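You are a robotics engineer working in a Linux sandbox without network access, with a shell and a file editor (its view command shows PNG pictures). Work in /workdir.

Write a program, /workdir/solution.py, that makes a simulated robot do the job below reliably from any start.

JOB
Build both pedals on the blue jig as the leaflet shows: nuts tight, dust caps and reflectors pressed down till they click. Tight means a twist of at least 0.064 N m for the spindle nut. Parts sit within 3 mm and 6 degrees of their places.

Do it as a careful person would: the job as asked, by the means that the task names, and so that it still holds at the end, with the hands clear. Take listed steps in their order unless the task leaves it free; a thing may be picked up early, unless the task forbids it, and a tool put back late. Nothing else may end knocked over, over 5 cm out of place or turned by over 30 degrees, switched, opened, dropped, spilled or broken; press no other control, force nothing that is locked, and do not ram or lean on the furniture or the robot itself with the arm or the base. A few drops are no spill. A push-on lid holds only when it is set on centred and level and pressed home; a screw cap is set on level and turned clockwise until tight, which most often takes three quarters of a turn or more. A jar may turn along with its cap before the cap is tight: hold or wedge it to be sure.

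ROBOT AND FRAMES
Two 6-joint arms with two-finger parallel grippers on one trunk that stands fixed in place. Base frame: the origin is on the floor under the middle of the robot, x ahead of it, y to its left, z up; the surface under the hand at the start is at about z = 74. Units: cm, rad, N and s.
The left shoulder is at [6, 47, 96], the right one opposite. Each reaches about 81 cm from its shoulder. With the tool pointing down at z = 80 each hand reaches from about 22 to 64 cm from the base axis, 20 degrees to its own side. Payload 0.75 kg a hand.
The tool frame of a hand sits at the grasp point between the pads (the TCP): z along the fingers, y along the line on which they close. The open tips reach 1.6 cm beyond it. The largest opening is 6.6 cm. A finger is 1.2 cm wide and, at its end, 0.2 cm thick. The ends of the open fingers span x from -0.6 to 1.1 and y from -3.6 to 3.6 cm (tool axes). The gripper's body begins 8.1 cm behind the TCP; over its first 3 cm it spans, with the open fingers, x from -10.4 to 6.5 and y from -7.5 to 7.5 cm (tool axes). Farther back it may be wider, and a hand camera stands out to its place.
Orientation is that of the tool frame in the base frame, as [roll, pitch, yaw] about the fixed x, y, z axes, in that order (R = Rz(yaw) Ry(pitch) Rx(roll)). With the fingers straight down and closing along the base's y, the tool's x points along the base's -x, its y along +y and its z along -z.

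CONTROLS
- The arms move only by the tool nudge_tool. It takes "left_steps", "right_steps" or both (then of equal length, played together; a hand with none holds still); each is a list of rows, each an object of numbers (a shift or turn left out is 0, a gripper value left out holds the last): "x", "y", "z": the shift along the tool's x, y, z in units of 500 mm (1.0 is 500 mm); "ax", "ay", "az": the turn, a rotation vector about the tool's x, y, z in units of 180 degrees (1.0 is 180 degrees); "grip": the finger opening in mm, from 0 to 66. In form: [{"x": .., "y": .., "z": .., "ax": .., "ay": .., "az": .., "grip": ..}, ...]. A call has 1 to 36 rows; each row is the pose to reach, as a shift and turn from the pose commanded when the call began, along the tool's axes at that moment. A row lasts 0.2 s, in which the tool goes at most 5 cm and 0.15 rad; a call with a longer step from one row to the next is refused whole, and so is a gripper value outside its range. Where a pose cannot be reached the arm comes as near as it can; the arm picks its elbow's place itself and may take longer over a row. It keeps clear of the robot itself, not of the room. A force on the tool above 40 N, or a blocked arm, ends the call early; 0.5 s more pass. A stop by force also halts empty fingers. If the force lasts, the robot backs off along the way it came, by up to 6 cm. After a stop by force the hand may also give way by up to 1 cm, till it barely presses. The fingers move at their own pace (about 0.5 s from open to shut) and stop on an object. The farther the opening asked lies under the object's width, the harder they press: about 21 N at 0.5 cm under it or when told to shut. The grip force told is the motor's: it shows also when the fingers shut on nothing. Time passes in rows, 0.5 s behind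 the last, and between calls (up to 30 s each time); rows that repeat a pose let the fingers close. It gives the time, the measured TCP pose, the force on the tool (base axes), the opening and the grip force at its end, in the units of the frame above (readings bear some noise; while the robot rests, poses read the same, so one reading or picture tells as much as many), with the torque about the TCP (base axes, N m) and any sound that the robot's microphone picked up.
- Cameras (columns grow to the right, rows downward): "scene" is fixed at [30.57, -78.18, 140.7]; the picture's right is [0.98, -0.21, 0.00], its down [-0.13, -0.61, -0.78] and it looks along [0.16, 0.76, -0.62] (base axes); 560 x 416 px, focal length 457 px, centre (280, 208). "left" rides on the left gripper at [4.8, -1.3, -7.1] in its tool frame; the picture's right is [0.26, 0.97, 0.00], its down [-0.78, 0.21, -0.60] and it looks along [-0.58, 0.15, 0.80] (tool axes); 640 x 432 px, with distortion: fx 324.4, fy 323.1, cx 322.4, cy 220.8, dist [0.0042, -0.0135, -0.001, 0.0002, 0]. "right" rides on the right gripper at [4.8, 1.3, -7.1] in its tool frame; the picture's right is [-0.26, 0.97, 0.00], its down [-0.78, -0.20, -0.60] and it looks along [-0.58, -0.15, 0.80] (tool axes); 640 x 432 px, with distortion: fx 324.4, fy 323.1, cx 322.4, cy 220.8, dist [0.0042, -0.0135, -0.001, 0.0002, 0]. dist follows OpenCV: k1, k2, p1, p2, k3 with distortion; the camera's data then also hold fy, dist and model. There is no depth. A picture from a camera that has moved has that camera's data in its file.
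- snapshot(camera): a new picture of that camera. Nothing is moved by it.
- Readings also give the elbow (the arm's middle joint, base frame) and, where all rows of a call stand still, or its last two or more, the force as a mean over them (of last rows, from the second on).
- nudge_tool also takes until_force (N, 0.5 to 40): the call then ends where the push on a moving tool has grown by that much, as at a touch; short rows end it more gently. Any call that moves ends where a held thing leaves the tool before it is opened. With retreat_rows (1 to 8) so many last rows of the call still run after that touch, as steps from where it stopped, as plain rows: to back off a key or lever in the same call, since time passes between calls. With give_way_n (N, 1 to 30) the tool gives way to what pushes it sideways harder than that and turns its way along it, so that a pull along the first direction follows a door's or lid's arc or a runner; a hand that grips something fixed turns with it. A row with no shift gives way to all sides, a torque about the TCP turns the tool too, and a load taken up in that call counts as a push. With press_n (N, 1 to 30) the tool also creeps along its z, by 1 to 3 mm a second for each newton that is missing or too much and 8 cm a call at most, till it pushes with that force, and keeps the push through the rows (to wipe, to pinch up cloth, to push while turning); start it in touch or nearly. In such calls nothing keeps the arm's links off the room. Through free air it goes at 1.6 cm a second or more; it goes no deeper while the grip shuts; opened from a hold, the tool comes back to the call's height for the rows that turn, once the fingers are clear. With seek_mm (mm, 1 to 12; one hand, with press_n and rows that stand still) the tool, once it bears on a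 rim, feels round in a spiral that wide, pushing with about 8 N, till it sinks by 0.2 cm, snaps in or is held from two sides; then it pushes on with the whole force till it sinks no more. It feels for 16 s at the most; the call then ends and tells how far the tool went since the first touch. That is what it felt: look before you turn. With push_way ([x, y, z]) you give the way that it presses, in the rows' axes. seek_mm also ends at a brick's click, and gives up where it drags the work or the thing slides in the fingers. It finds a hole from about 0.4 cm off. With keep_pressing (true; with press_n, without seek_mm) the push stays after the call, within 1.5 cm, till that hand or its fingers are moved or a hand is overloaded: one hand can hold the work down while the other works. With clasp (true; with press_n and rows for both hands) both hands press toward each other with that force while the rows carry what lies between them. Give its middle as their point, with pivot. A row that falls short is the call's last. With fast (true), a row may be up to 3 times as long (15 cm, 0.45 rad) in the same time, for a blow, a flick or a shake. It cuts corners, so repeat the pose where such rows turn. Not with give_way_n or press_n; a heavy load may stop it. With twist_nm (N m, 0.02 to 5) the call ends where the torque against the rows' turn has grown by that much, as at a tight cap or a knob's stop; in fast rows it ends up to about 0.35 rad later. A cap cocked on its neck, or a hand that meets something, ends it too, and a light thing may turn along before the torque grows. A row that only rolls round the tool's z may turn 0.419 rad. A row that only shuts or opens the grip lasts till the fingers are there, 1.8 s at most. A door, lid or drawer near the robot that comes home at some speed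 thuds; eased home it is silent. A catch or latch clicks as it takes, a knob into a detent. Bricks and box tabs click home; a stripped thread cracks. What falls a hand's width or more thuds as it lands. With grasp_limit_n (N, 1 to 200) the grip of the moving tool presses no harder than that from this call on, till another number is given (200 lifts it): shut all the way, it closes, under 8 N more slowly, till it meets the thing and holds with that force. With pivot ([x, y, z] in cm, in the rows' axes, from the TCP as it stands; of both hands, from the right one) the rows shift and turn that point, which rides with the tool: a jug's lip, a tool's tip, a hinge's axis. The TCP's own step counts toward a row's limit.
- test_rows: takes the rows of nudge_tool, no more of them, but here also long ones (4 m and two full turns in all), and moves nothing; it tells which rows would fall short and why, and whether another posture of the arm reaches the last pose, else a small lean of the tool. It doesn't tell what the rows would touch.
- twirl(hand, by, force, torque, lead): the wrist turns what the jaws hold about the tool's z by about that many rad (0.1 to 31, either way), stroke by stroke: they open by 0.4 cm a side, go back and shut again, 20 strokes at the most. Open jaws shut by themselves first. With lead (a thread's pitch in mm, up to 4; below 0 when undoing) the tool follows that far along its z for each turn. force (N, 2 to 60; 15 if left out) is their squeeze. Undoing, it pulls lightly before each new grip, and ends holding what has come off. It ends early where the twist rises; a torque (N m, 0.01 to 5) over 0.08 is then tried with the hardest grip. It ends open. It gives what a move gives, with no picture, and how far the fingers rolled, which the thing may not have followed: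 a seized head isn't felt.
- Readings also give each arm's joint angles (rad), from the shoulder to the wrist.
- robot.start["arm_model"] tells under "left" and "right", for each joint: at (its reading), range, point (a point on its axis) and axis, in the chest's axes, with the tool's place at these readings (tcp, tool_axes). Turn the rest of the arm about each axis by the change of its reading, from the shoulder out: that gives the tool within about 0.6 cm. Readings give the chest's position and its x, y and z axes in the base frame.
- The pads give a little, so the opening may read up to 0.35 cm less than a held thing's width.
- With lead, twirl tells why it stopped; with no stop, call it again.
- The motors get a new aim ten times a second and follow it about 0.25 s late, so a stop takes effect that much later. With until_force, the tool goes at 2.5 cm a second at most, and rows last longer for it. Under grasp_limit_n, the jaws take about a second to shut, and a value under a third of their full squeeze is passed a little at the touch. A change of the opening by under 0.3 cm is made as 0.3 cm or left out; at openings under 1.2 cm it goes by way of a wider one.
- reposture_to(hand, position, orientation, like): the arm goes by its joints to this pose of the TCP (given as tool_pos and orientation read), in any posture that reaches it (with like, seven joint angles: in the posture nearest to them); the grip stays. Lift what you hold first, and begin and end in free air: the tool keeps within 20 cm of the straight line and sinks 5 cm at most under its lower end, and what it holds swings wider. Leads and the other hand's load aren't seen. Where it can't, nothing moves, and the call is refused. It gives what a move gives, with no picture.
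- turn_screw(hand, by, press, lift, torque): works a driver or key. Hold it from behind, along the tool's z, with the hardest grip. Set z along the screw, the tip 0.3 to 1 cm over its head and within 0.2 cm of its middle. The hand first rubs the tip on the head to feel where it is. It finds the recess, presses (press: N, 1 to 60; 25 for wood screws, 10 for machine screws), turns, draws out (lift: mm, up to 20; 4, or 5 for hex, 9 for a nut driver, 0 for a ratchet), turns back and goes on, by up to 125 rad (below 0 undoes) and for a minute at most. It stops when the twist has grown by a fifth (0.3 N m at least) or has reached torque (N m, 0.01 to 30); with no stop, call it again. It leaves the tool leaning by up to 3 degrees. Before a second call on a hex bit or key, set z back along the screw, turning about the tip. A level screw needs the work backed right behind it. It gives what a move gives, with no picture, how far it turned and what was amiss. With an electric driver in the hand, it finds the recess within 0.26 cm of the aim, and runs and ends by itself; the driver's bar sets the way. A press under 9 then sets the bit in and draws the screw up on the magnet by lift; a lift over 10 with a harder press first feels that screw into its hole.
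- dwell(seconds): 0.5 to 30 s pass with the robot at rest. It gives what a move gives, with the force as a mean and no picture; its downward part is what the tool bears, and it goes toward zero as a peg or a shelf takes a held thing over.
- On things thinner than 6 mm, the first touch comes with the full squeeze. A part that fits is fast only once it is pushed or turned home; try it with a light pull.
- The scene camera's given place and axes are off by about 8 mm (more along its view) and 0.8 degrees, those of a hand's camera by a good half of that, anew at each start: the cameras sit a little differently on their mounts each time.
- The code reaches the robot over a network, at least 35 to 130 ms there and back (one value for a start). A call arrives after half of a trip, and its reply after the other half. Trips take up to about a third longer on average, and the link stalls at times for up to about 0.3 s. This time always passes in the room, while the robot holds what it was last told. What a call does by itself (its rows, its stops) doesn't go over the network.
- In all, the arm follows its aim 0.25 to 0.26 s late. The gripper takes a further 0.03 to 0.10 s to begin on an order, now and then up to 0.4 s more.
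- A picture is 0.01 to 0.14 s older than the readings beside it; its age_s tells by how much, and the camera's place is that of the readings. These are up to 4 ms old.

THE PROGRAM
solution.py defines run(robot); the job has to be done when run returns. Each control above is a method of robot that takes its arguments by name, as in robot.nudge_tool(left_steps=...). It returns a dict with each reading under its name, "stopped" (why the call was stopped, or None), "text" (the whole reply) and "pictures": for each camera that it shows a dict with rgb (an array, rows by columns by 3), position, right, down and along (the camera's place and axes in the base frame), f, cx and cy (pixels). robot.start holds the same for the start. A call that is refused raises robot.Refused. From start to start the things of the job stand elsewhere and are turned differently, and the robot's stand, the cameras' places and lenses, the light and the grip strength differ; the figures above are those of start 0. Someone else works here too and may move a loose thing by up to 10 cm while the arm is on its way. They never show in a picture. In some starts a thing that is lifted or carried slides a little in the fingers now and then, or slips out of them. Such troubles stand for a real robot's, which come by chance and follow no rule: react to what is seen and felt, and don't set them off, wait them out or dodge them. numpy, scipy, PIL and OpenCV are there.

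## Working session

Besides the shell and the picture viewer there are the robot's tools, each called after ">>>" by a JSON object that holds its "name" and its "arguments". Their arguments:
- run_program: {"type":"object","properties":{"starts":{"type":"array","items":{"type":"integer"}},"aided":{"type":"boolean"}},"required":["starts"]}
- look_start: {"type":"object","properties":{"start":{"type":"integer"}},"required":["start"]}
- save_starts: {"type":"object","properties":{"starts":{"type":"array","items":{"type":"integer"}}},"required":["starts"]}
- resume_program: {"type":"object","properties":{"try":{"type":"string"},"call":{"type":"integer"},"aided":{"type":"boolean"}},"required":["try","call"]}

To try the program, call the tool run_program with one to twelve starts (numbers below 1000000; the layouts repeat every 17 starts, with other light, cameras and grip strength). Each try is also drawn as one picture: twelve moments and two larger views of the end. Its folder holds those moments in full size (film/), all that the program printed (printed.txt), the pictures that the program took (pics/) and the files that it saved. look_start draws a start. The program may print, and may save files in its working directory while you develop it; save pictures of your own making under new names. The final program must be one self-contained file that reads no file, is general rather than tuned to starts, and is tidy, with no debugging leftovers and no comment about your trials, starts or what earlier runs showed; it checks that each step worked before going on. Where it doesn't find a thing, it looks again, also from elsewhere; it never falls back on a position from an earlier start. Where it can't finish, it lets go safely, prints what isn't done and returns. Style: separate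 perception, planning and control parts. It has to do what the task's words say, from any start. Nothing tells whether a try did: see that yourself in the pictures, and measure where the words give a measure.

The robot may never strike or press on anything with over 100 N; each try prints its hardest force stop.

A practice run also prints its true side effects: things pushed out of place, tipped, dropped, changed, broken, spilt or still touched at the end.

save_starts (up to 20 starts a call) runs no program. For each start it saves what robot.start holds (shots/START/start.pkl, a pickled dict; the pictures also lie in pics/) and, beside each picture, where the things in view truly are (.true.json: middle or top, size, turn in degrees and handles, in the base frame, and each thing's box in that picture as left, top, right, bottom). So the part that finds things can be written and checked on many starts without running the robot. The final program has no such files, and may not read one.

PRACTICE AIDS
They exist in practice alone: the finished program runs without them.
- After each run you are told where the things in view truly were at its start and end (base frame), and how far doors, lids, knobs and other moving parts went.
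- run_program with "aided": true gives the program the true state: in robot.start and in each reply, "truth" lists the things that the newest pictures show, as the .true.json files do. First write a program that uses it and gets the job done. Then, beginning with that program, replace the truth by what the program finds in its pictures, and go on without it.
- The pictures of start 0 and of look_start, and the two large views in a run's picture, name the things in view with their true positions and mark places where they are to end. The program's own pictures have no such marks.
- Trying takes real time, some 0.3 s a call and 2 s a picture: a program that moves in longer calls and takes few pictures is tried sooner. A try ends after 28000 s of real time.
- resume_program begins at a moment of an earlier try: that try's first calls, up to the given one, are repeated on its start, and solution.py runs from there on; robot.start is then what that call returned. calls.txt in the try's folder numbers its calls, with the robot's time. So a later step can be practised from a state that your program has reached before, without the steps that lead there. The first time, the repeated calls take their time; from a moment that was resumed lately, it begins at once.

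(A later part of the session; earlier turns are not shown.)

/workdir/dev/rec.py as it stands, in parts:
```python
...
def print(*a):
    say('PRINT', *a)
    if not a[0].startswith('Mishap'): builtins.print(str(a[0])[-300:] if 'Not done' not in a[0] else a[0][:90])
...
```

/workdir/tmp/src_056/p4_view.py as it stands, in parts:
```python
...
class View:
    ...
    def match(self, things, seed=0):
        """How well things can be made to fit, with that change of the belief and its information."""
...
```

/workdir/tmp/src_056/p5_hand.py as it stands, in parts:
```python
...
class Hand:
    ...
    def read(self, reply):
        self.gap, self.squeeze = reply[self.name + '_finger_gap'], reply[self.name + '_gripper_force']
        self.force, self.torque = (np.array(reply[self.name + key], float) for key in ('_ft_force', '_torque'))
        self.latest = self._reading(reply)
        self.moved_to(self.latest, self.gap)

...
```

```bash
cd /workdir; OMP_NUM_THREADS=1 python dev/vs.py 056_start193 3 0.66 r1423 r1448 r1496 r1721 r1732 r1752; ls runs/056_start193/film | head -n 30
```

```text
00_0s.png
01_79s.png
02_161s.png
03_257s.png
04_406s.png
05_624s.png
06_956s.png
07_1179s.png
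08_1450s.png
09_1784s.png
10_2433s.png
11_2747s.png
```

View /workdir/tmp/a.png

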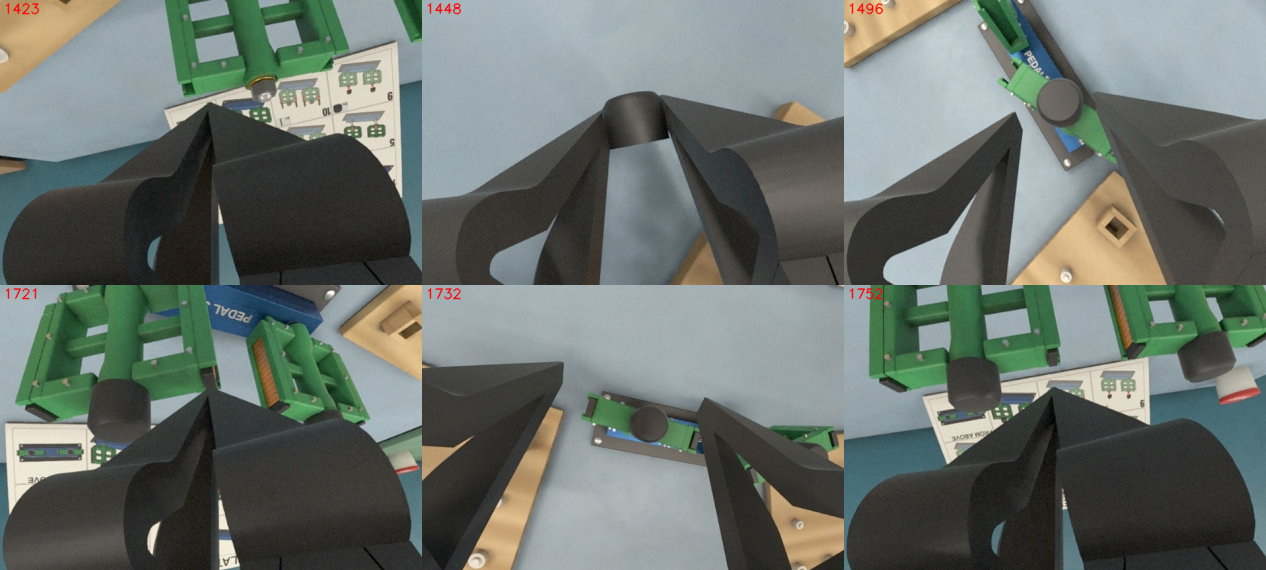

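```bash
cd /workdir; cat dev/washseq2.py; awk -F'[# ]' '$2>=509 && $2<=545' runs/056_start193/log.txt | grep -E "feel|sunk|grip|INSERT|confirms|SCREW|plan" | cut -c1-150;  OMP_NUM_THREADS=1 python dev/vs.py 056_start193 4 2 r517:250,70,160,160 r519 r521 r523 r525 r527 r530 r532 r536 r538 r540 r566
```

```text
import sys,glob,re,cv2,numpy as np
rows=[]
for a in sys.argv[1:]:
    run,end=a.split(':'); run='/workdir/runs/'+run; end=int(end)
    L=open(run+'/log.txt').read().split('\n'); num=lambda l:int(re.match(r'#(\d+)',l)[1])
    en=max(num(l) for l in L if 'TIGHTEN' in l and num(l)<end); st=max(num(l) for l in L if 'INSERT' in l and num(l)<en)
    print(run[-3:],' | '.join(re.sub(' +',' ',l[1:]).split(' F ')[0]+' Fz'+l.split()[-1].strip(']') for l in L if l.startswith('#') and st<=num(l)<=en and ' feel' in l))
    ns=sorted(int(f.split('/')[-1][:-4]) for f in glob.glob(run+'/v/*.jpg')); ns=[n for n in ns if st<n<=en]
    ims=[]
    for n in ns[-9:]:
        im=cv2.imread(f'{run}/v/{n}.jpg'); f=im.astype(float)+8; b,g,r=f[...,0],f[...,1],f[...,2]
        m=((r/b>1.9)&(g/b>1.5)&(r>g)&(r/g<1.5)).astype(np.float32); m[:100]=0; m[230:]=0; m[:,:260]=0; m[:,380:]=0
        y,x=np.unravel_index(np.argmax(cv2.GaussianBlur(m,(0,0),16)),m.shape); y=max(y,50); x=max(x,52)
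        c=cv2.resize(((im[y-42:y+42,x-52:x+52]/255.)**.7*255).astype(np.uint8),None,fx=2,fy=2,interpolation=cv2.INTER_CUBIC)
        cv2.putText(c,f'{run[-3:]} {n}',(3,13),0,.45,(0,0,255),1,16); ims.append(c)
    rows.append(np.hstack(ims+[np.zeros((168,208,3),np.uint8)]*(9-len(ims))))
cv2.imwrite('/workdir/tmp/a.png',np.vstack(rows))
#515   grip 0 gap 1.2 N 32.1 Fz 0.6 tz -0.04
#517 plan 0.4 left final pt [0.  0.  0.3] skew 0 way 0 az 52 lean -33 at [41.4 20.1 80.4] -> az -20 lean -31 at [52.8  8.3 88.8]
#517 INSERT left
#523  feel [-1.68 -0.89] h 13.02 up 0.00 F [-4.6  5.  -0.6]
#524  sunk to 12.64 F [-1.7  1.3  5.8]
#525  feel [-1.66 -0.5 ] h 12.61 up 0.00 F [-1.7  1.3  5.8]
#527  feel [-0.06 -0.77] h 13.38 up 0.05 F [ 1.9 -2.5 -1.6]
#529  sunk to 12.47 F [-0.2 -0.1  3.8]
#530  feel [-0.36 -0.62] h 12.42 up 0.02 F [-0.2 -0.1  3.8]
#532  feel [-0.38 -0.59] h 12.43 up 0.58 F [ 3.7 -3.2 -3.1]
#534   grip 2.3 gap 2.31 N 0.1 Fz 1.0 tz 0.01
#536 confirms True nut ['nut 0.70/55'] presence 0.97
#536 SCREW left
```

View /workdir/tmp/a.png

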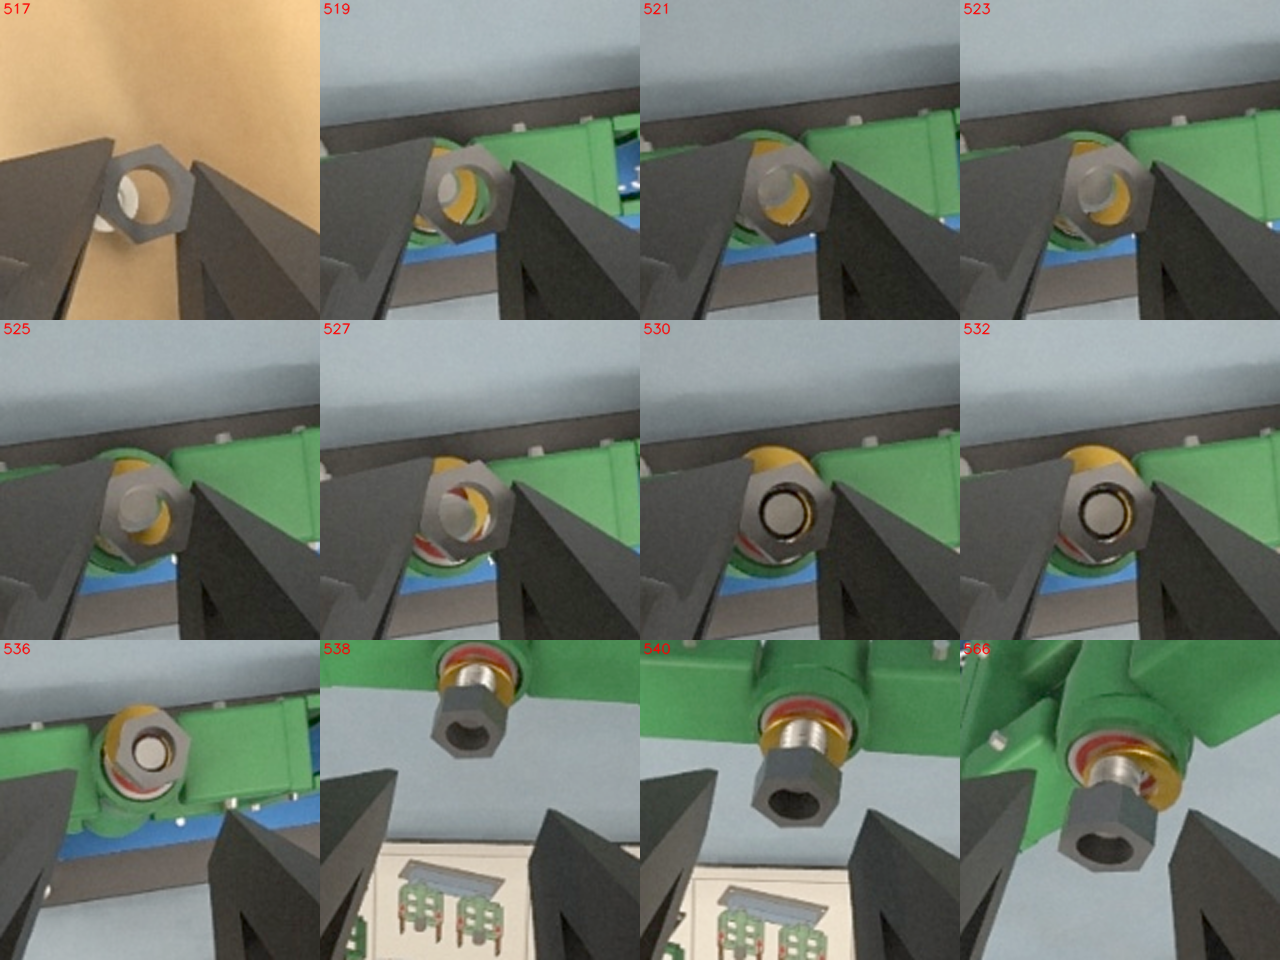

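```bash
cd /workdir; sed "s/'TIGHTEN' in l and num(l)<end/('SCREW' in l or 'TIGHTEN' in l) and num(l)<end/" dev/washseq2.py > dev/washseq3.py; OMP_NUM_THREADS=1 python dev/washseq3.py 056_start191:891 056_start192:1021 056_start200:844 050_start157:619 050_start159:640 050_start160:999 050_start162:812 050_start165:612 | cut -c1-420; python -c "
import cv2; a=cv2.imread('/workdir/tmp/a.png'); print(a.shape); cv2.imwrite('/workdir/tmp/a.png', cv2.resize(a,None,fx=.8,fy=.8,interpolation=cv2.INTER_AREA))"
```

```text
191 847 feel [-0.04 0.44] h 12.75 up 0.02 Fz-0.2 | 851 feel [-0.01 0.34] h 12.35 up 0.00 Fz6.1 | 854 feel [-0.27 0.72] h 12.31 up 0.59 Fz-4.7
192 973 feel [-0.77 2.22] h 13.20 up 0.02 Fz | 975 feel [-0.98 2.18] h 12.56 up 0.02 Fz4.1 | 977 feel [-0.41 0.14] h 12.80 up 0.18 Fz-2.2 | 980 feel [-0.31 0.74] h 12.39 up 0.03 Fz | 984 feel [-0.26 0.84] h 12.37 up 0.49 Fz-5.3
200 790 feel [-0.94 2.79] h 13.15 up 0.01 Fz1.8 | 792 feel [-0.93 1.91] h 12.62 up 0.02 Fz4.3 | 794 feel [-0.55 -0.18] h 12.92 up 0.17 Fz-1.3 | 797 feel [-0.16 0.49] h 12.48 up 0.02 Fz4.1 | 801 feel [-0.3 0.48] h 12.45 up 0.51 Fz
157 564 feel [ 0.66 -0.04] h 12.90 up 0.00 Fz1.3 | 566 feel [ 2.13 -0.09] h 12.55 up -0.00 Fz6.3 | 569 feel [ 1.07 -0.44] h 13.09 up -0.00 Fz | 572 feel [ 0.25 -0.35] h 12.40 up -0.01 Fz3.6 | 576 feel [ 0.04 -0.23] h 12.47 up 0.39 Fz-4.3
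159 559 feel [-2.8 -2.09] h 12.87 up 0.01 Fz-0.2 | 561 feel [-1.87 -1.94] h 12.69 up 0.01 Fz5.5 | 563 feel [-1.42 1.07] h 12.93 up -0.03 Fz-3.1 | 566 feel [-0.35 -0.4 ] h 12.55 up -0.00 Fz4.5 | 570 feel [-0.33 0.23] h 12.79 up 0.06 Fz | 573 feel [ 0.03 -0.42] h 12.57 up -0.01 Fz6.1 | 576 feel [0.01 0.07] h 12.68 up 0.21 Fz-4.6 | 579 feel [ 0.1 -0.25] h 12.57 up -0.01 Fz5.5 | 582 feel [-0.05 0.23] h 12.73 up 0.18 Fz |
160 930 feel [0.48 2.64] h 13.42 up 0.01 Fz1.1 | 933 feel [-0.77 2.13] h 12.62 up 0.01 Fz4.3 | 935 feel [0.19 0.37] h 13.32 up 0.06 Fz-2.4 | 940 feel [-0.46 -0.72] h 12.49 up 0.01 Fz6.3 | 944 feel [-0.65 -1.91] h 12.70 up 0.38 Fz-3.8
162 763 feel [-0.72 -2.53] h 13.32 up 0.02 Fz2.4 | 765 feel [-1.29 -2.35] h 12.55 up 0.03 Fz3.6 | 767 feel [-1.49 0.64] h 12.83 up 0.08 Fz-2.4 | 771 feel [-0.85 -0.65] h 12.43 up -0.00 Fz4.4 | 775 feel [-0.53 -0.92] h 12.36 up 0.53 Fz-4.3
165 559 feel [2.34 2.11] h 13.30 up -0.01 Fz0.7 | 562 feel [1.9 0.11] h 12.45 up 0.00 Fz | 564 feel [-0.2 0.17] h 13.29 up 0.01 Fz-2.4 | 569 feel [ 0.1 -0.49] h 12.30 up -0.00 Fz7.4 | 571 feel [ 0.4 -0.38] h 12.35 up 0.70 Fz-2.7
(1344, 1872, 3)
```

View /workdir/tmp/a.png

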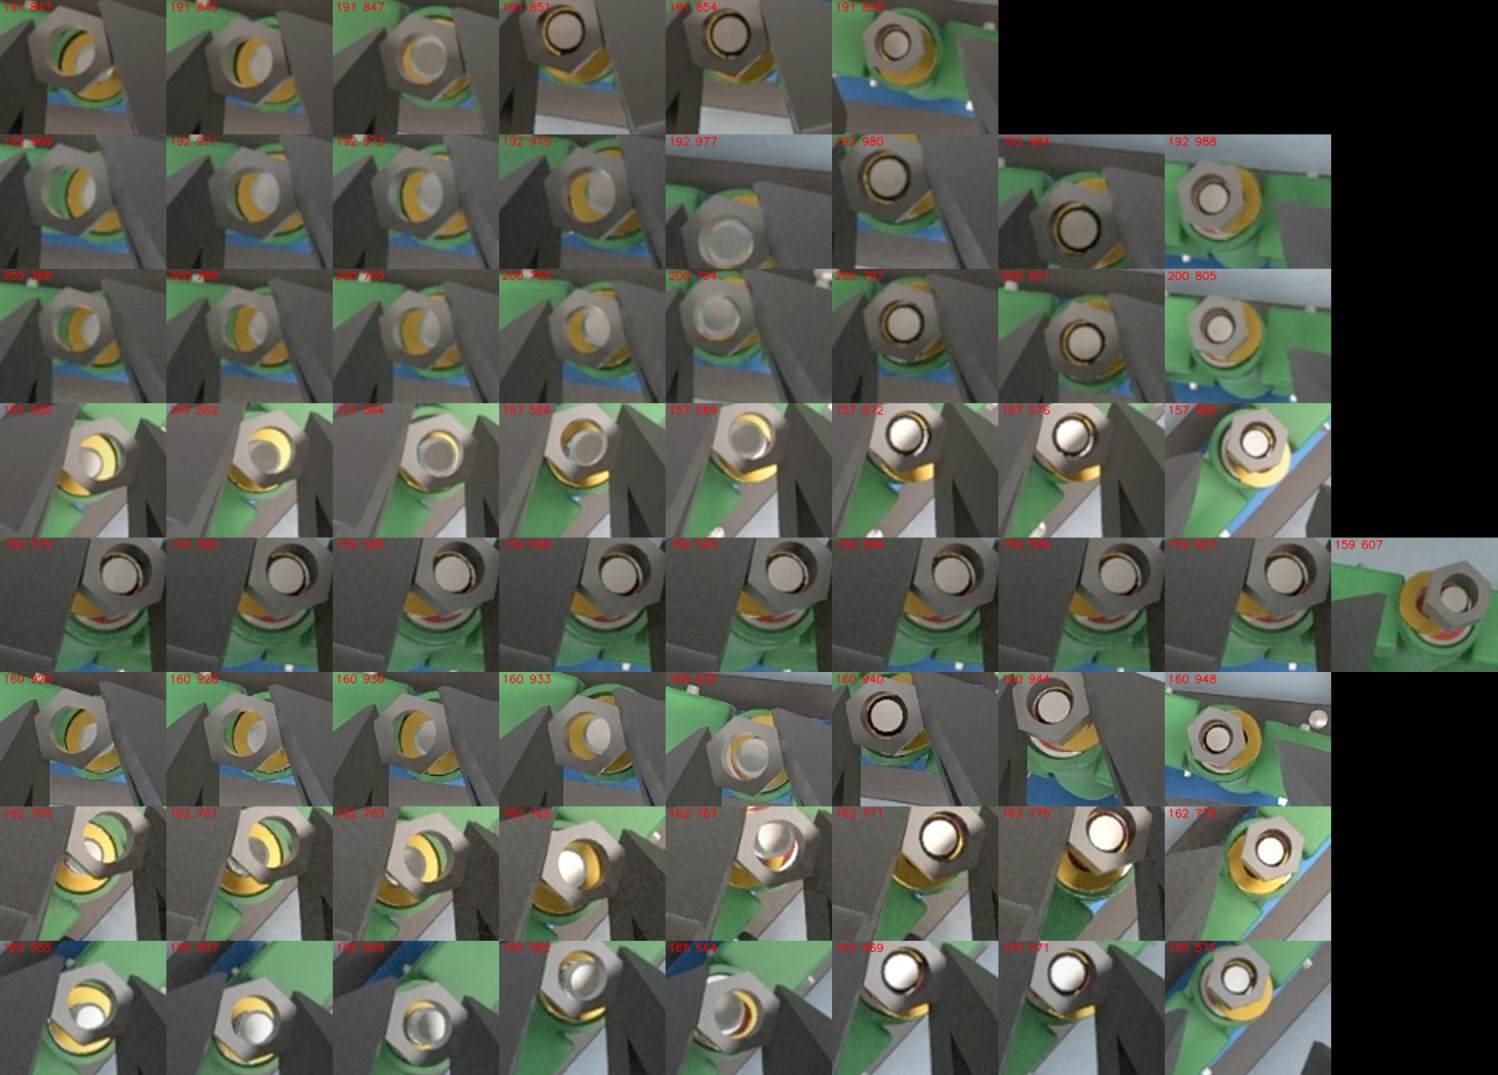

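```bash
cd /workdir; cat > dev/knock.py <<'EOF'
import glob, re, numpy as np, sys
rows = []
for f in sorted(glob.glob('/workdir/runs/0[45]*_start*/log.txt')):
    L = open(f).read().split('\n'); on = False; feels = []; 
    for l in L:
        if '== BUILD' in l: on = "s nut" in l; feels = []; got = False
        if not on: continue
        if 'INSERT' in l: feels = []
        m = re.search(r' feel \[(.*?)\] h (\S+) up (\S+) F \[(.*?)\]', l)
        if m: feels.append((np.hypot(*map(float, m[1].split())), float(m[2]), float(m[3]), *map(float, m[4].split())))
        m = re.search(r'#\d+ washer \[(.*?)\]', l)
        if m and not got and feels:
            got = True; rows.append((f.split('/')[3][:3] + '/' + f.split('start')[1].split('/')[0], np.hypot(*map(float, m[1].split())), np.array(feels)))
print(len(rows))
def show(r): print(r[0], '%.2f' % r[1], ' '.join('%.1f@%.2f%s' % (f[0], f[1], '^%.2f' % f[2] if f[2] > .1 else '') for f in r[2][:7]))
one = [r for r in rows if len(r[2]) <= 3]; more = [r for r in rows if len(r[2]) > 3]
for name, g in (('one hop', one), ('more', more)):
    o = np.array([r[1] for r in g]); print(name, len(g), 'mean %.2f' % o.mean(), '>0.12:', (o > .12).sum(), '>0.16:', (o > .16).sum(), '>0.3:', (o > .3).sum())
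if len(sys.argv) > 1:
    for r in sorted(more, key=lambda r: -r[1]): show(r)
    print()
    for r in sorted(one, key=lambda r: -r[1])[:12]: show(r)
EOF
python dev/knock.py 1; cat src/p8_arm.py
```

```text
118
one hop 78 mean 0.07 >0.12: 3 >0.16: 2 >0.3: 0
more 40 mean 0.12 >0.12: 11 >0.16: 11 >0.3: 5
050/159 0.43 3.5@12.87 2.7@12.69 1.8@12.93 0.5@12.55 0.4@12.79 0.4@12.57 0.1@12.68^0.21
056/193 0.38 1.9@13.02 1.7@12.61 0.8@13.38 0.7@12.42 0.7@12.43^0.58
050/160 0.37 2.7@13.42 2.3@12.62 0.4@13.32 0.9@12.49 2.0@12.70^0.38
050/157 0.35 0.7@12.90 2.1@12.55 1.2@13.09 0.4@12.40 0.2@12.47^0.39
050/165 0.30 3.2@13.30 1.9@12.45 0.3@13.29 0.5@12.30 0.6@12.35^0.70
049/143 0.27 3.5@13.15 3.7@12.76 3.1@13.02^0.12 0.2@12.43 0.7@12.49^0.59
050/162 0.26 2.6@13.32 2.7@12.55 1.6@12.83 1.1@12.43 1.1@12.36^0.53
055/189 0.23 3.9@13.22 4.2@12.82 2.8@13.16 0.3@12.43 0.3@12.40^0.41
056/192 0.23 2.3@13.20 2.4@12.56 0.4@12.80^0.18 0.8@12.39 0.9@12.37^0.49
056/200 0.23 2.9@13.15 2.1@12.62 0.6@12.92^0.17 0.5@12.48 0.6@12.45^0.51
050/155 0.17 3.8@13.24 1.7@12.53 2.7@12.87^0.15 2.2@12.38 1.5@12.48^0.54
050/160 0.08 1.4@13.20 2.8@12.58 1.2@13.00 1.4@12.39 0.9@12.52^0.42
051/171 0.08 2.3@13.19 2.6@12.41 1.8@12.86 0.8@12.29 0.6@12.29^0.64
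054/189 0.08 5.1@13.45 6.8@13.05 2.4@13.02 0.3@12.48 0.2@12.50^0.34
056/192 0.08 2.1@13.30 2.1@12.53 2.2@13.34 2.0@12.53 1.9@13.42 0.9@12.16 0.2@12.30^0.72
049/146 0.06 2.5@13.48 2.8@12.57 1.3@12.92 0.6@12.45 0.8@12.42^0.41
049/149 0.06 2.5@12.99 2.7@12.52 1.1@12.95 1.2@12.36 0.9@12.43^0.42
050/158 0.06 0.6@13.06 0.6@12.63 0.6@12.63 0.5@12.63 0.5@12.63^0.21 0.6@12.59 0.6@12.61^0.28
050/161 0.06 4.8@13.33 2.4@12.57 1.1@12.80 0.5@12.44 0.6@12.45^0.27
050/163 0.06 1.5@13.22 2.6@12.69 1.0@13.07 2.0@12.55 1.5@12.57^0.41
050/163 0.06 2.3@13.13 2.3@12.62 0.5@12.95 0.4@12.49 0.3@12.53^0.53
050/164 0.06 0.7@13.03 1.8@12.51 2.2@13.02 1.5@12.34 1.2@12.43^0.40
051/174 0.06 1.9@12.82 2.2@12.72 1.8@12.85 5.7@12.73 2.1@13.02 1.3@12.56 0.6@12.75
051/177 0.06 1.7@13.45 2.4@12.62 1.6@12.96^0.18 0.8@12.44 0.7@12.44^0.36
054/178 0.06 2.2@12.63 2.1@12.65 3.6@12.96 3.0@12.70 5.3@13.17 0.7@12.52 0.9@12.61
054/188 0.06 3.2@13.19 3.2@12.58 1.9@12.78^0.14 0.6@12.40 0.3@12.36^0.73
056/191 0.06 2.6@13.23 2.6@12.69 2.0@12.73 1.5@12.42 1.1@12.55^0.25
049/144 0.03 3.4@13.00 3.1@12.95 1.7@12.89 2.1@12.65 1.1@12.43^0.20
049/148 0.03 1.4@13.11 1.8@12.62 1.2@13.02 3.1@12.62 1.0@13.27 3.2@12.61 0.2@12.96
049/149 0.03 2.1@12.89 2.5@12.57 1.6@13.05^0.16 1.1@12.40 1.1@12.36^0.59
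049/152 0.03 5.8@13.36 5.4@12.82 2.2@13.36 0.7@12.27 0.7@12.25^0.68
050/154 0.03 1.5@13.43 2.6@12.61 2.8@12.65^0.24 0.7@12.45 0.6@12.51^0.39
050/155 0.03 1.7@12.99 2.1@12.63 2.9@13.39 3.4@12.63 2.5@12.97 1.7@12.45 1.5@12.49^0.41
050/159 0.03 3.4@13.15 2.5@12.64 0.4@12.98 0.9@12.49 0.7@12.48^0.52
050/161 0.03 3.4@12.93 3.0@12.67 2.5@12.99 2.9@12.63 1.1@12.56^0.41
051/168 0.03 3.2@13.30 2.5@12.56 2.1@13.14 2.9@12.56 1.4@13.36 0.1@12.45 0.0@12.44^0.67
054/178 0.03 1.1@13.33 2.4@12.67 1.4@13.17 1.3@12.52 0.8@12.62^0.47
054/187 0.03 1.6@13.14 2.2@12.48 2.0@13.19 1.7@12.38 1.7@12.44^0.66
056/194 0.03 3.5@13.17 3.1@12.90 2.2@13.09 1.6@12.39 1.1@12.51^0.31
056/194 0.03 1.9@13.18 2.2@12.64 1.2@13.06 0.6@12.46 1.8@12.72^0.45

049/144 0.22 1.7@13.24 0.5@12.41 0.4@12.43^0.40
056/191 0.17 0.4@12.75 0.3@12.35 0.8@12.31^0.59
054/181 0.14 0.4@12.94 1.1@12.48 0.8@12.42^0.49
051/166 0.12 0.3@13.02 0.3@12.47 0.2@12.46^0.34
056/190 0.12 0.1@13.04 1.4@12.45 0.9@12.53^0.39
049/145 0.10 2.7@13.31 1.5@12.36 3.3@12.19^0.70
049/148 0.10 0.4@13.26 0.4@12.40 0.6@12.44^0.51
050/164 0.10 2.2@13.03 1.7@12.27 1.9@12.24^0.75
051/170 0.10 0.4@13.35 1.8@12.39 1.4@12.50^0.42
051/177 0.10 1.2@13.02 0.8@12.26 1.1@12.21^0.55
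054/179 0.10 2.2@13.39 2.0@12.49 0.5@12.45^0.46
054/185 0.10 0.9@13.29 0.7@12.49 1.0@12.38^0.39
# ======================================================================================
# Control: moving one soft arm
# ======================================================================================

class Arm:
    """Moves a hand. Every joint trails its command by its sag and friction, so the command leads it by that much."""

    STIFFNESS = np.array([60.0, 260.0, 285.0, 77.0, 120.0, 10.0])

    def __init__(self, robot, hand):
        self.robot, self.hand, self.kinematics = robot, hand, hand.kinematics
        self.command = hand.read_pose
        self.heading = np.zeros(6)
        self.learned = {-1: np.zeros(6), 1: np.zeros(6)}
        self.reply, self.clicks = {}, 0

    def _band(self, q, heading):
        """The lead at which each joint starts to move in its heading; for a heading of 0, its sag."""
        _, points, lines = self.kinematics.forward(q)
        centres = np.array([points[2] / 2, (points[2] + points[3]) / 2, points[3] + 8 * self.kinematics.sign * lines[5]])
        shoulder = np.sum(np.cross(centres, -EZ) @ lines[1]) * 0.088
        elbow = np.sum(np.cross(centres[1:] - points[2], -EZ) @ lines[2]) * 0.088
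        sag = np.array([0, -2.4 - 2.25 * shoulder, -1.6 * elbow, 0, -3.5, 0]) / 1000
        friction = np.array([3, 6.5 + abs(shoulder), 6, 0.5, 0.7, 1]) / 1000
        ahead, back = (1 + heading) / 2, (1 - heading) / 2
        return sag + heading * friction + ahead * self.learned[1] + back * self.learned[-1]

    def _send(self, commands, grip, options):
        """Plays joint commands as rows; tells whether the call ran to its end."""
        poses = [self.command]
        for q in commands:
            last, target = poses[-1], shifted(self.kinematics.forward(q)[0], self.hand.shoulder)
            count = max(1, math.ceil(steps_between(last, target, 4.8, 0.145)))
            poses += [blend(last, target, (k + 1) / count) for k in range(count)]
        for first in range(1, len(poses), 36):
            rows = []
            for target in poses[first:first + 36]:
                local = inverse(self.command) @ target
                values = np.concatenate([local[:3, 3] / 50, turn_vector(local[:3, :3]) / math.pi])
                rows.append(dict(zip(('x', 'y', 'z', 'ax', 'ay', 'az'), map(float, values))))
                if grip is not None:
                    rows[-1]['grip'] = float(np.clip(10 * grip, 0, 66))
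            self._take(self.robot.nudge_tool(**{self.hand.name + '_steps': rows}, **options), target)
            if self.reply['stopped'] or any('out of reach' in key for key in self.reply):
                self._take_up_command()
                return False
        return True

    def _take(self, reply, command):
        self.reply, self.command = reply, command
        self.clicks += any(word in str(reply.get('heard')) for word in ('snap', 'click'))
        self.hand.read(reply)

    def _take_up_command(self):
        """After a call that ended early the command is unknown, so it is set anew where the arm stands."""
        self.heading, self.command = np.zeros(6), self.hand.latest
        q = self.hand.joints + self._band(self.hand.joints, self.heading)
        target = shifted(self.kinematics.forward(q)[0], self.hand.shoulder)
        with contextlib.suppress(self.robot.Refused):
            self._take(self.robot.reposture_to(
                hand=self.hand.name, position=target[:3, 3].tolist(), like=np.insert(q, 2, 0.0).tolist(),
                orientation=Rotation.from_matrix(target[:3, :3]).as_euler('xyz').tolist()), target)

    def follow(self, path, grip=None, rest=1, free=True, **options):
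        """Takes the joints through a path of readings; in free air it learns from where they end."""
        start = previous = self.hand.joints
        commands = []
        for q in path:
            self.heading = np.where(np.abs(q - previous) > 2e-4, np.sign(q - previous), self.heading)
            commands.append(q + self._band(q, self.heading))
            previous = q
        done = self._send(commands + commands[-1:] * rest, grip, options)
        if done and free:
            miss = np.clip(previous - self.hand.joints, -0.01, 0.01) * ((self.hand.joints - start) * self.heading > 0.01)
            for way in (-1, 1):
                self.learned[way] += np.where(self.heading == way, miss * [0.1, 0.3, 0.1, 0.03, 0.05, 0.03], 0)
        return done

    @property
    def commanded(self):
        return self.kinematics.solve(shifted(self.command, -self.hand.shoulder))

    def move(self, target, step=2.5, **options):
        return self.follow(straight(self.hand, self.hand.tool.pose, target, step), **options)

    def grip(self, opening, rows=1, **options):
        """Opens or shuts the fingers while the arm keeps its command."""
        return self._send([self.commanded] * rows, opening, options)

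    def wait(self):
        self._take(self.robot.dwell(seconds=0.5), self.command)

    def edge(self, point, across, down=0.0):
        """One small step of a point of the tool, on top of the command. Waist and wrist take it across,
        since they have little friction; the whole arm takes it down."""
        q, command = self.hand.joints, self.commanded
        jacobian, shares = self.kinematics.jacobian(q, point), np.array([1, 0, 0.15, 0.4, 1, 0])
        columns = jacobian[:2] * shares
        step = columns.T @ np.linalg.solve(columns @ columns.T + np.eye(2), across) * shares
        if down:
            sink = np.linalg.solve(jacobian.T @ jacobian + 0.002 * np.eye(6), -down * jacobian[2])
            self.heading = np.sign(sink)
            slack = (self._band(q, self.heading) - (command - q))[1] * self.heading[1]
            step += sink + np.eye(6)[1] * max(slack - 0.004, 0) * self.heading[1]
        return self._send([command + step], None, {})

    def push(self, tool, point, way, forces):
        """With the tool about at a pose, pushes a point of it one way with each of some forces in turn."""
        q = self.hand.joints_for(tool)
        torques = way @ self.kinematics.jacobian(q, point)[:3] / 100
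        self.heading = np.sign(torques)
        return self._send([q + self._band(q, self.heading) + torques * force / self.STIFFNESS for force in forces], None, {})
```

```bash
cd /workdir; OMP_NUM_THREADS=1 python dev/vs.py 056_start193 3 4 r540:280,80,105,100 r566:280,100,105,100 r582:270,95,105,100 r630 r838 r960:290,100,105,100; awk -F'[# ]' '$2>=626 && $2<=728' runs/056_start193/log.txt | grep -E "grip 0|settled" | cut -c1-130 | paste - - | cut -c1-150
```

```text
#632   settled [ 0.33 -0.64  0.23] F [-5.8  4.4  0.1]	#633   grip 0 gap 1.23 N 17.8 Fz 0.5 tz 0.02
#638   settled [-1.45  0.58 -3.32] F [ 2.2 -1.  -2.2]	#639   grip 0 gap 2.07 N 19.5 Fz -4.6 tz 0.11
#644   settled [ 0.45 -0.66  2.99] F [ 0.3 -0.4  1.2]	#645   grip 0 gap 1.23 N 17.9 Fz 0.8 tz 0.03
#650   settled [-1.43 -3.24  1.33] F [-3.5  0.6  1.2]	#651   grip 0 gap 1.23 N 17.3 Fz 4.1 tz -0.02
#656   settled [-0.01 -1.79  1.59] F [ 0.2 -2.1  7.1]	#657   grip 0 gap 1.23 N 18.5 Fz 7.2 tz 0.02
#662   settled [ 0.58 -0.76  1.66] F [ 1.  -2.8 11.4]	#663   grip 0 gap 1.23 N 19.2 Fz 11.7 tz -0.04
#668   settled [ 0.76 -2.26  1.85] F [ 0.4 -1.4 13.9]	#669   grip 0 gap 1.23 N 18.0 Fz 12.4 tz 0.02
#672   settled [-0.79 -2.36  3.06] F [-4.1  2.   4.7]	#673   grip 0 gap 1.23 N 18.0 Fz 4.1 tz 0.02
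#685   settled [ 1.1 -0.6  0.4] F [-0.2  0.1 -0.1]	#686   grip 0 gap 1.23 N 17.6 Fz 0.1 tz 0.09
#691   settled [-2.1   0.22 -2.69] F [ 2.3 -1.3 -2.3]	#692   grip 0 gap 2.1 N 18.3 Fz -3.1 tz 0.02
#694   settled [0.16 0.4  0.02] F [ 4.5 -2.  -1.4]	#695   grip 0 gap 1.23 N 19.5 Fz 0.3 tz 0.0
#700   settled [-0.12 -0.87 -0.86] F [ 2.2 -0.6  1.9]	#701   grip 0 gap 2.1 N 19.4 Fz 0.4 tz -0.04
#706   settled [ 1.1  -0.47  1.12] F [ 1.4 -1.2 -0.4]	#707   grip 0 gap 1.74 N 17.5 Fz 3.9 tz 0.01
#712   settled [ 0.02  0.04 -1.15] F [ 7.4 -5.2 -1.5]	#713   grip 0 gap 1.23 N 19.0 Fz 0.2 tz -0.05
#717   settled [1.26 0.27 0.  ] F [ 1.8 -1.   1.8]	#718   grip 0 gap 2.1 N 19.4 Fz 2.3 tz -0.03
#723   settled [ 1.65 -0.04  0.63] F [ 5.6 -2.8 -0.6]	#724   grip 0 gap 1.23 N 18.0 Fz -0.4 tz -0.08
```

View /workdir/tmp/a.png

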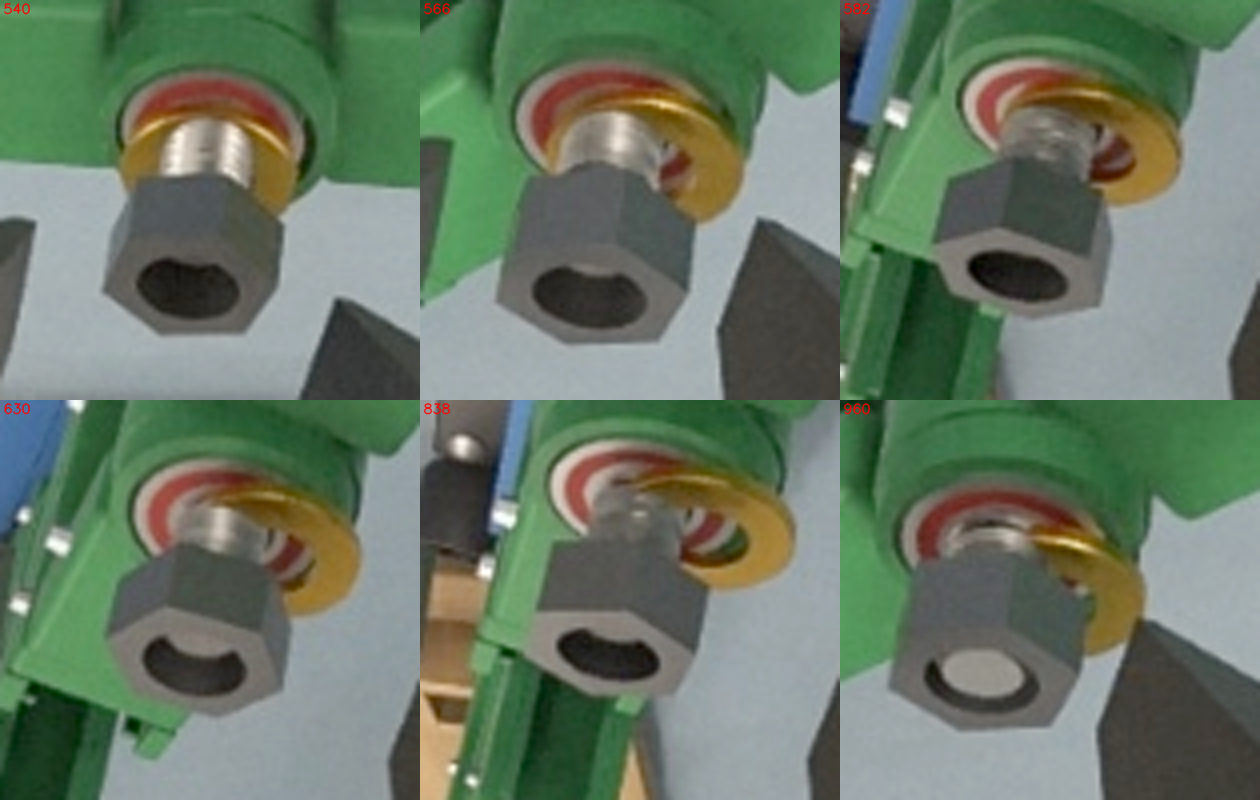

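```bash
cd /workdir; cat > tmp/q2.py <<'EOF'
import glob, re, numpy as np, collections
S = collections.defaultdict(list)
for f in sorted(glob.glob('/workdir/runs/05[46]_start*/log.txt')):
    mode = None; n = 0; kind = ''; lastcall = 0
    for l in open(f):
        m = re.match(r'#(\d+) (PICK|PRESS|SCREW|INSERT|SWEEP|SET_DOWN|CENTRE_WASHER|INSPECT)', l)
        if m: mode = m[2]; n = 0
        m = re.search(r"== BUILD .*'s (.*) t=", l)
        if m: kind = m[1]
        m = re.search(r'#(\d+)   settled \[(.*?)\] F \[(.*?)\]', l)
        if m:
            e = np.array(m[2].split(), float); F = np.array(m[3].split(), float)
            if mode == 'PICK' or mode == 'PRESS' and (F[2] < 3): S[mode, kind if mode == 'PRESS' else '', min(n, 5)].append([np.hypot(*e[:2]), e[2]])
            n += 1
for k in sorted(S):
    a = np.array(S[k]); print(k, len(a), 'lat p50 %.2f p90 %.2f p97 %.2f' % tuple(np.percentile(a[:, 0], [50, 90, 97])), ' z p3 %.2f p50 %.2f p97 %.2f' % tuple(np.percentile(a[:, 1], [3, 50, 97])))
# first touches of each kind
T = collections.defaultdict(list)
for f in sorted(glob.glob('/workdir/runs/05[046]_start*/log.txt')):
    feels = None
    for l in open(f):
        m = re.search(r"== BUILD .*'s (.*) t=", l)
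        if m: kind = m[1]
        if ' INSERT' in l: feels = []; T[kind].append(feels)
        m = re.search(r' feel \[(.*?)\] h (\S+)', l)
        if m and feels is not None: feels.append((np.hypot(*map(float, m[1].split())), float(m[2])))
for k, v in T.items():
    v = [x for x in v if len(x) > 1]; a = np.array([x[1] for x in v]); h = np.array([x[0] for x in v])
    print(k, len(v), 'hover lat p50 %.1f p90 %.1f' % tuple(np.percentile(h[:, 0], [50, 90])), 'touch lat p50 %.1f p90 %.1f' % tuple(np.percentile(a[:, 0], [50, 90])), 'on rim %d' % (a[:, 1] > 12.5).sum(), 'feels mean %.1f' % np.mean([len(x) for x in v]))
EOF
python tmp/q2.py
```

```text
('PICK', '', 0) 474 lat p50 0.85 p90 1.39 p97 1.91  z p3 -1.33 p50 0.82 p97 1.98
('PICK', '', 1) 473 lat p50 0.66 p90 1.32 p97 1.77  z p3 -1.51 p50 -0.05 p97 1.64
('PRESS', 'cap', 0) 47 lat p50 0.55 p90 1.12 p97 1.41  z p3 -1.72 p50 -0.12 p97 1.37
('PRESS', 'cap', 1) 30 lat p50 0.65 p90 1.24 p97 1.33  z p3 2.26 p50 2.91 p97 4.22
('PRESS', 'cap', 2) 10 lat p50 0.93 p90 1.57 p97 2.07  z p3 1.69 p50 3.19 p97 3.92
('PRESS', 'cap', 3) 2 lat p50 1.63 p90 1.93 p97 1.99  z p3 2.16 p50 2.49 p97 2.82
('PRESS', 'reflector', 0) 83 lat p50 0.65 p90 1.38 p97 1.85  z p3 -2.52 p50 -0.49 p97 1.48
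('PRESS', 'reflector', 1) 80 lat p50 0.75 p90 1.47 p97 2.01  z p3 1.34 p50 2.40 p97 4.64
('PRESS', 'reflector', 2) 50 lat p50 1.14 p90 1.96 p97 2.39  z p3 0.77 p50 2.06 p97 4.07
('PRESS', 'reflector', 3) 26 lat p50 1.46 p90 2.22 p97 2.48  z p3 0.69 p50 2.05 p97 3.16
('PRESS', 'reflector', 4) 10 lat p50 1.60 p90 2.36 p97 2.41  z p3 1.00 p50 1.95 p97 2.56
('PRESS', 'reflector', 5) 1 lat p50 2.65 p90 2.65 p97 2.65  z p3 1.59 p50 1.59 p97 1.59
spindle 72 hover lat p50 2.2 p90 4.3 touch lat p50 0.7 p90 2.7 on rim 0 feels mean 3.3
seal 72 hover lat p50 2.1 p90 3.8 touch lat p50 1.2 p90 2.2 on rim 1 feels mean 2.1
inner bearing 72 hover lat p50 1.8 p90 3.1 touch lat p50 1.0 p90 3.9 on rim 3 feels mean 2.3
body 71 hover lat p50 1.6 p90 2.8 touch lat p50 2.1 p90 4.4 on rim 0 feels mean 2.6
outer bearing 71 hover lat p50 1.8 p90 3.2 touch lat p50 1.7 p90 3.0 on rim 39 feels mean 3.3
washer 71 hover lat p50 1.7 p90 2.9 touch lat p50 1.4 p90 2.7 on rim 23 feels mean 3.0
nut 69 hover lat p50 1.7 p90 3.2 touch lat p50 1.6 p90 2.7 on rim 28 feels mean 4.2
cap 69 hover lat p50 1.5 p90 2.6 touch lat p50 0.9 p90 2.2 on rim 0 feels mean 3.6
reflector 150 hover lat p50 1.4 p90 3.0 touch lat p50 1.2 p90 3.0 on rim 0 feels mean 5.7
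```

```bash
cd /workdir; sed -n 1,14p src/p7_plan.py; grep -n "def straight" -A12 src/p*.py; sed -n '/^class Hand/,$p' src/p5_hand.py
```

```text
# ======================================================================================
# Planning: how parts are held and where they go
# ======================================================================================

def tool_axes(azimuth, lean):
    """Fingers that lean from straight down toward an azimuth. The camera rides below them and sees
    the work from the side; with a lean under zero it rides above them and sees the work from the top."""
    return rz(azimuth + math.pi * (lean < 0)) @ ry(math.pi - lean)


PAD = np.array([(x, 0, FINGER_TIP - back) for back in np.arange(0, 3, 0.04)
                for x in np.arange(-0.17 - 0.35 * back, 0.83 + 0.11 * back, 0.04)])


src/p7_plan.py:199:def straight(hand, start, end, step):
src/p7_plan.py-200-    """Joint readings along the straight way of the true tool from one pose to another."""
src/p7_plan.py-201-    count = max(1, math.ceil(steps_between(start, end, step, step * 0.045)))
src/p7_plan.py-202-    return [hand.kinematics.confine(hand.joints_for(blend(start, end, (k + 1) / count))) for k in range(count)]
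src/p7_plan.py-203-
src/p7_plan.py-204-
src/p7_plan.py-205-def paced(hand, corners, step):
src/p7_plan.py-206-    """Joint readings through others, with even steps of the tool that start and end gently."""
src/p7_plan.py-207-    fine = np.vstack([np.linspace(a, b, math.ceil(np.abs(b - a).max() / 0.06) + 2)[:-1]
src/p7_plan.py-208-                      for a, b in zip(corners, corners[1:])] + [corners[-1]])
src/p7_plan.py-209-    tools = [hand.tool_at(q) for q in fine]
src/p7_plan.py-210-    way = np.cumsum([0] + [steps_between(a, b, step, 0.135) + 1e-9 for a, b in zip(tools, tools[1:])])
src/p7_plan.py-211-    count = math.ceil(way[-1]) + 1
--
src/pa_job.py:326:    def straighten(self, pedal):
src/pa_job.py-327-        """Sees that a body is in line with the jig."""
src/pa_job.py-328-        self.view_of(pedal.body.centre, 20, spun=pedal.body)
src/pa_job.py-329-        self.turn(pedal, self.IN_LINE, math.pi, 2.5 * DEG)
src/pa_job.py-330-
src/pa_job.py-331-    def work(self):
src/pa_job.py-332-        for worker in self.workers.values():
src/pa_job.py-333-            self.attempt(worker.park)
src/pa_job.py-334-        if not self.places and not self.attempt(self.explore):
src/pa_job.py-335-            return
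src/pa_job.py-336-        for place in self.places:
src/pa_job.py-337-            if place.kind in ('body', 'cap') and place.part.state == 'free' and not self.places[0].done:
src/pa_job.py-338-                self.attempt(self.bring_forward, place)
class Hand:
    """The true tool, fingers and camera of one arm, as the readings and the pictures tell them."""

    SLACK = spread(0.05, 0.12)

    def __init__(self, belief, name, start):
        self.name, self.side = name, 1 if name == 'left' else -1
        self.kinematics = Kinematics(self.side)
        self.shoulder = np.array(start['arm_model'][name]['point'][1]) + start['chest position']
        self.links = Links(Frame(belief, None, pose(self.shoulder), spread(0.4, 0.4)), self.kinematics)
        self.flange = Frame(belief, self.links, pose(), spread(0.1, 0.2))
        self.tool = Frame(belief, self.flange, pose(), self.SLACK)
        self.mount = inverse(self._reading(start)) @ camera_pose(start['pictures'][name])
        self.camera = Frame(belief, self.tool, self.mount, spread(0.4, 0.4))
        self.fingers = [Thing(belief, 'finger', finger_shape(s), self.tool, pose(), spread(0, 0)) for s in (-1, 1)]
        self.read_pose = self.latest = self._reading(start)
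        self.gap, self.squeeze, self.force, self.torque = 0.0, 0.0, np.zeros(3), np.zeros(3)
        self.read(start)

    def _reading(self, reply):
        return pose(reply[self.name + '_tool_pos'], Rotation.from_euler('xyz', reply[self.name + '_orientation']).as_matrix())

    def read(self, reply):
        self.gap, self.squeeze = reply[self.name + '_finger_gap'], reply[self.name + '_gripper_force']
        self.force, self.torque = (np.array(reply[self.name + key], float) for key in ('_ft_force', '_torque'))
        self.latest = self._reading(reply)
        self.moved_to(self.latest, self.gap)

    def moved_to(self, reading, gap):
        """Takes a new reading; what the last pictures told about the slack fades with the way gone."""
        for finger, s in zip(self.fingers, (-1, 1)):
            finger.reset(self.tool, pose(EY * s * gap / 2), spread([0, 0.02, 0], 0))
        way = np.linalg.norm(reading[:3, 3] - self.read_pose[:3, 3]) / 25 + 0.002
        way += np.linalg.norm(turn_vector(reading[:3, :3] @ self.read_pose[:3, :3].T))
        keep, tool = math.exp(-way), self.tool
        tool.local = pose(keep * tool.local[:3, 3], turn(keep * turn_vector(tool.local[:3, :3])))
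        tool.belief.cov[tool.rows] *= keep
        tool.belief.cov[:, tool.rows] *= keep
        tool.loosen(self.SLACK * math.sqrt(1 - keep ** 2))
        self.read_pose = reading
        self.links.reading = self.kinematics.solve(shifted(reading, -self.shoulder))

    @property
    def joints(self):
        return self.links.reading

    def joints_for(self, tool):
        """The readings at which the true tool has a pose."""
        local = inverse(self.links.parent.pose) @ tool @ inverse(self.flange.local @ self.tool.local)
        return self.kinematics.solve(local) - self.links.offsets

    def tool_at(self, joints):
        local = self.kinematics.forward(joints + self.links.offsets)[0]
        return self.links.parent.pose @ local @ self.flange.local @ self.tool.local

    def reaches(self, tool):
        return self.kinematics.allows(self.joints_for(tool))
```

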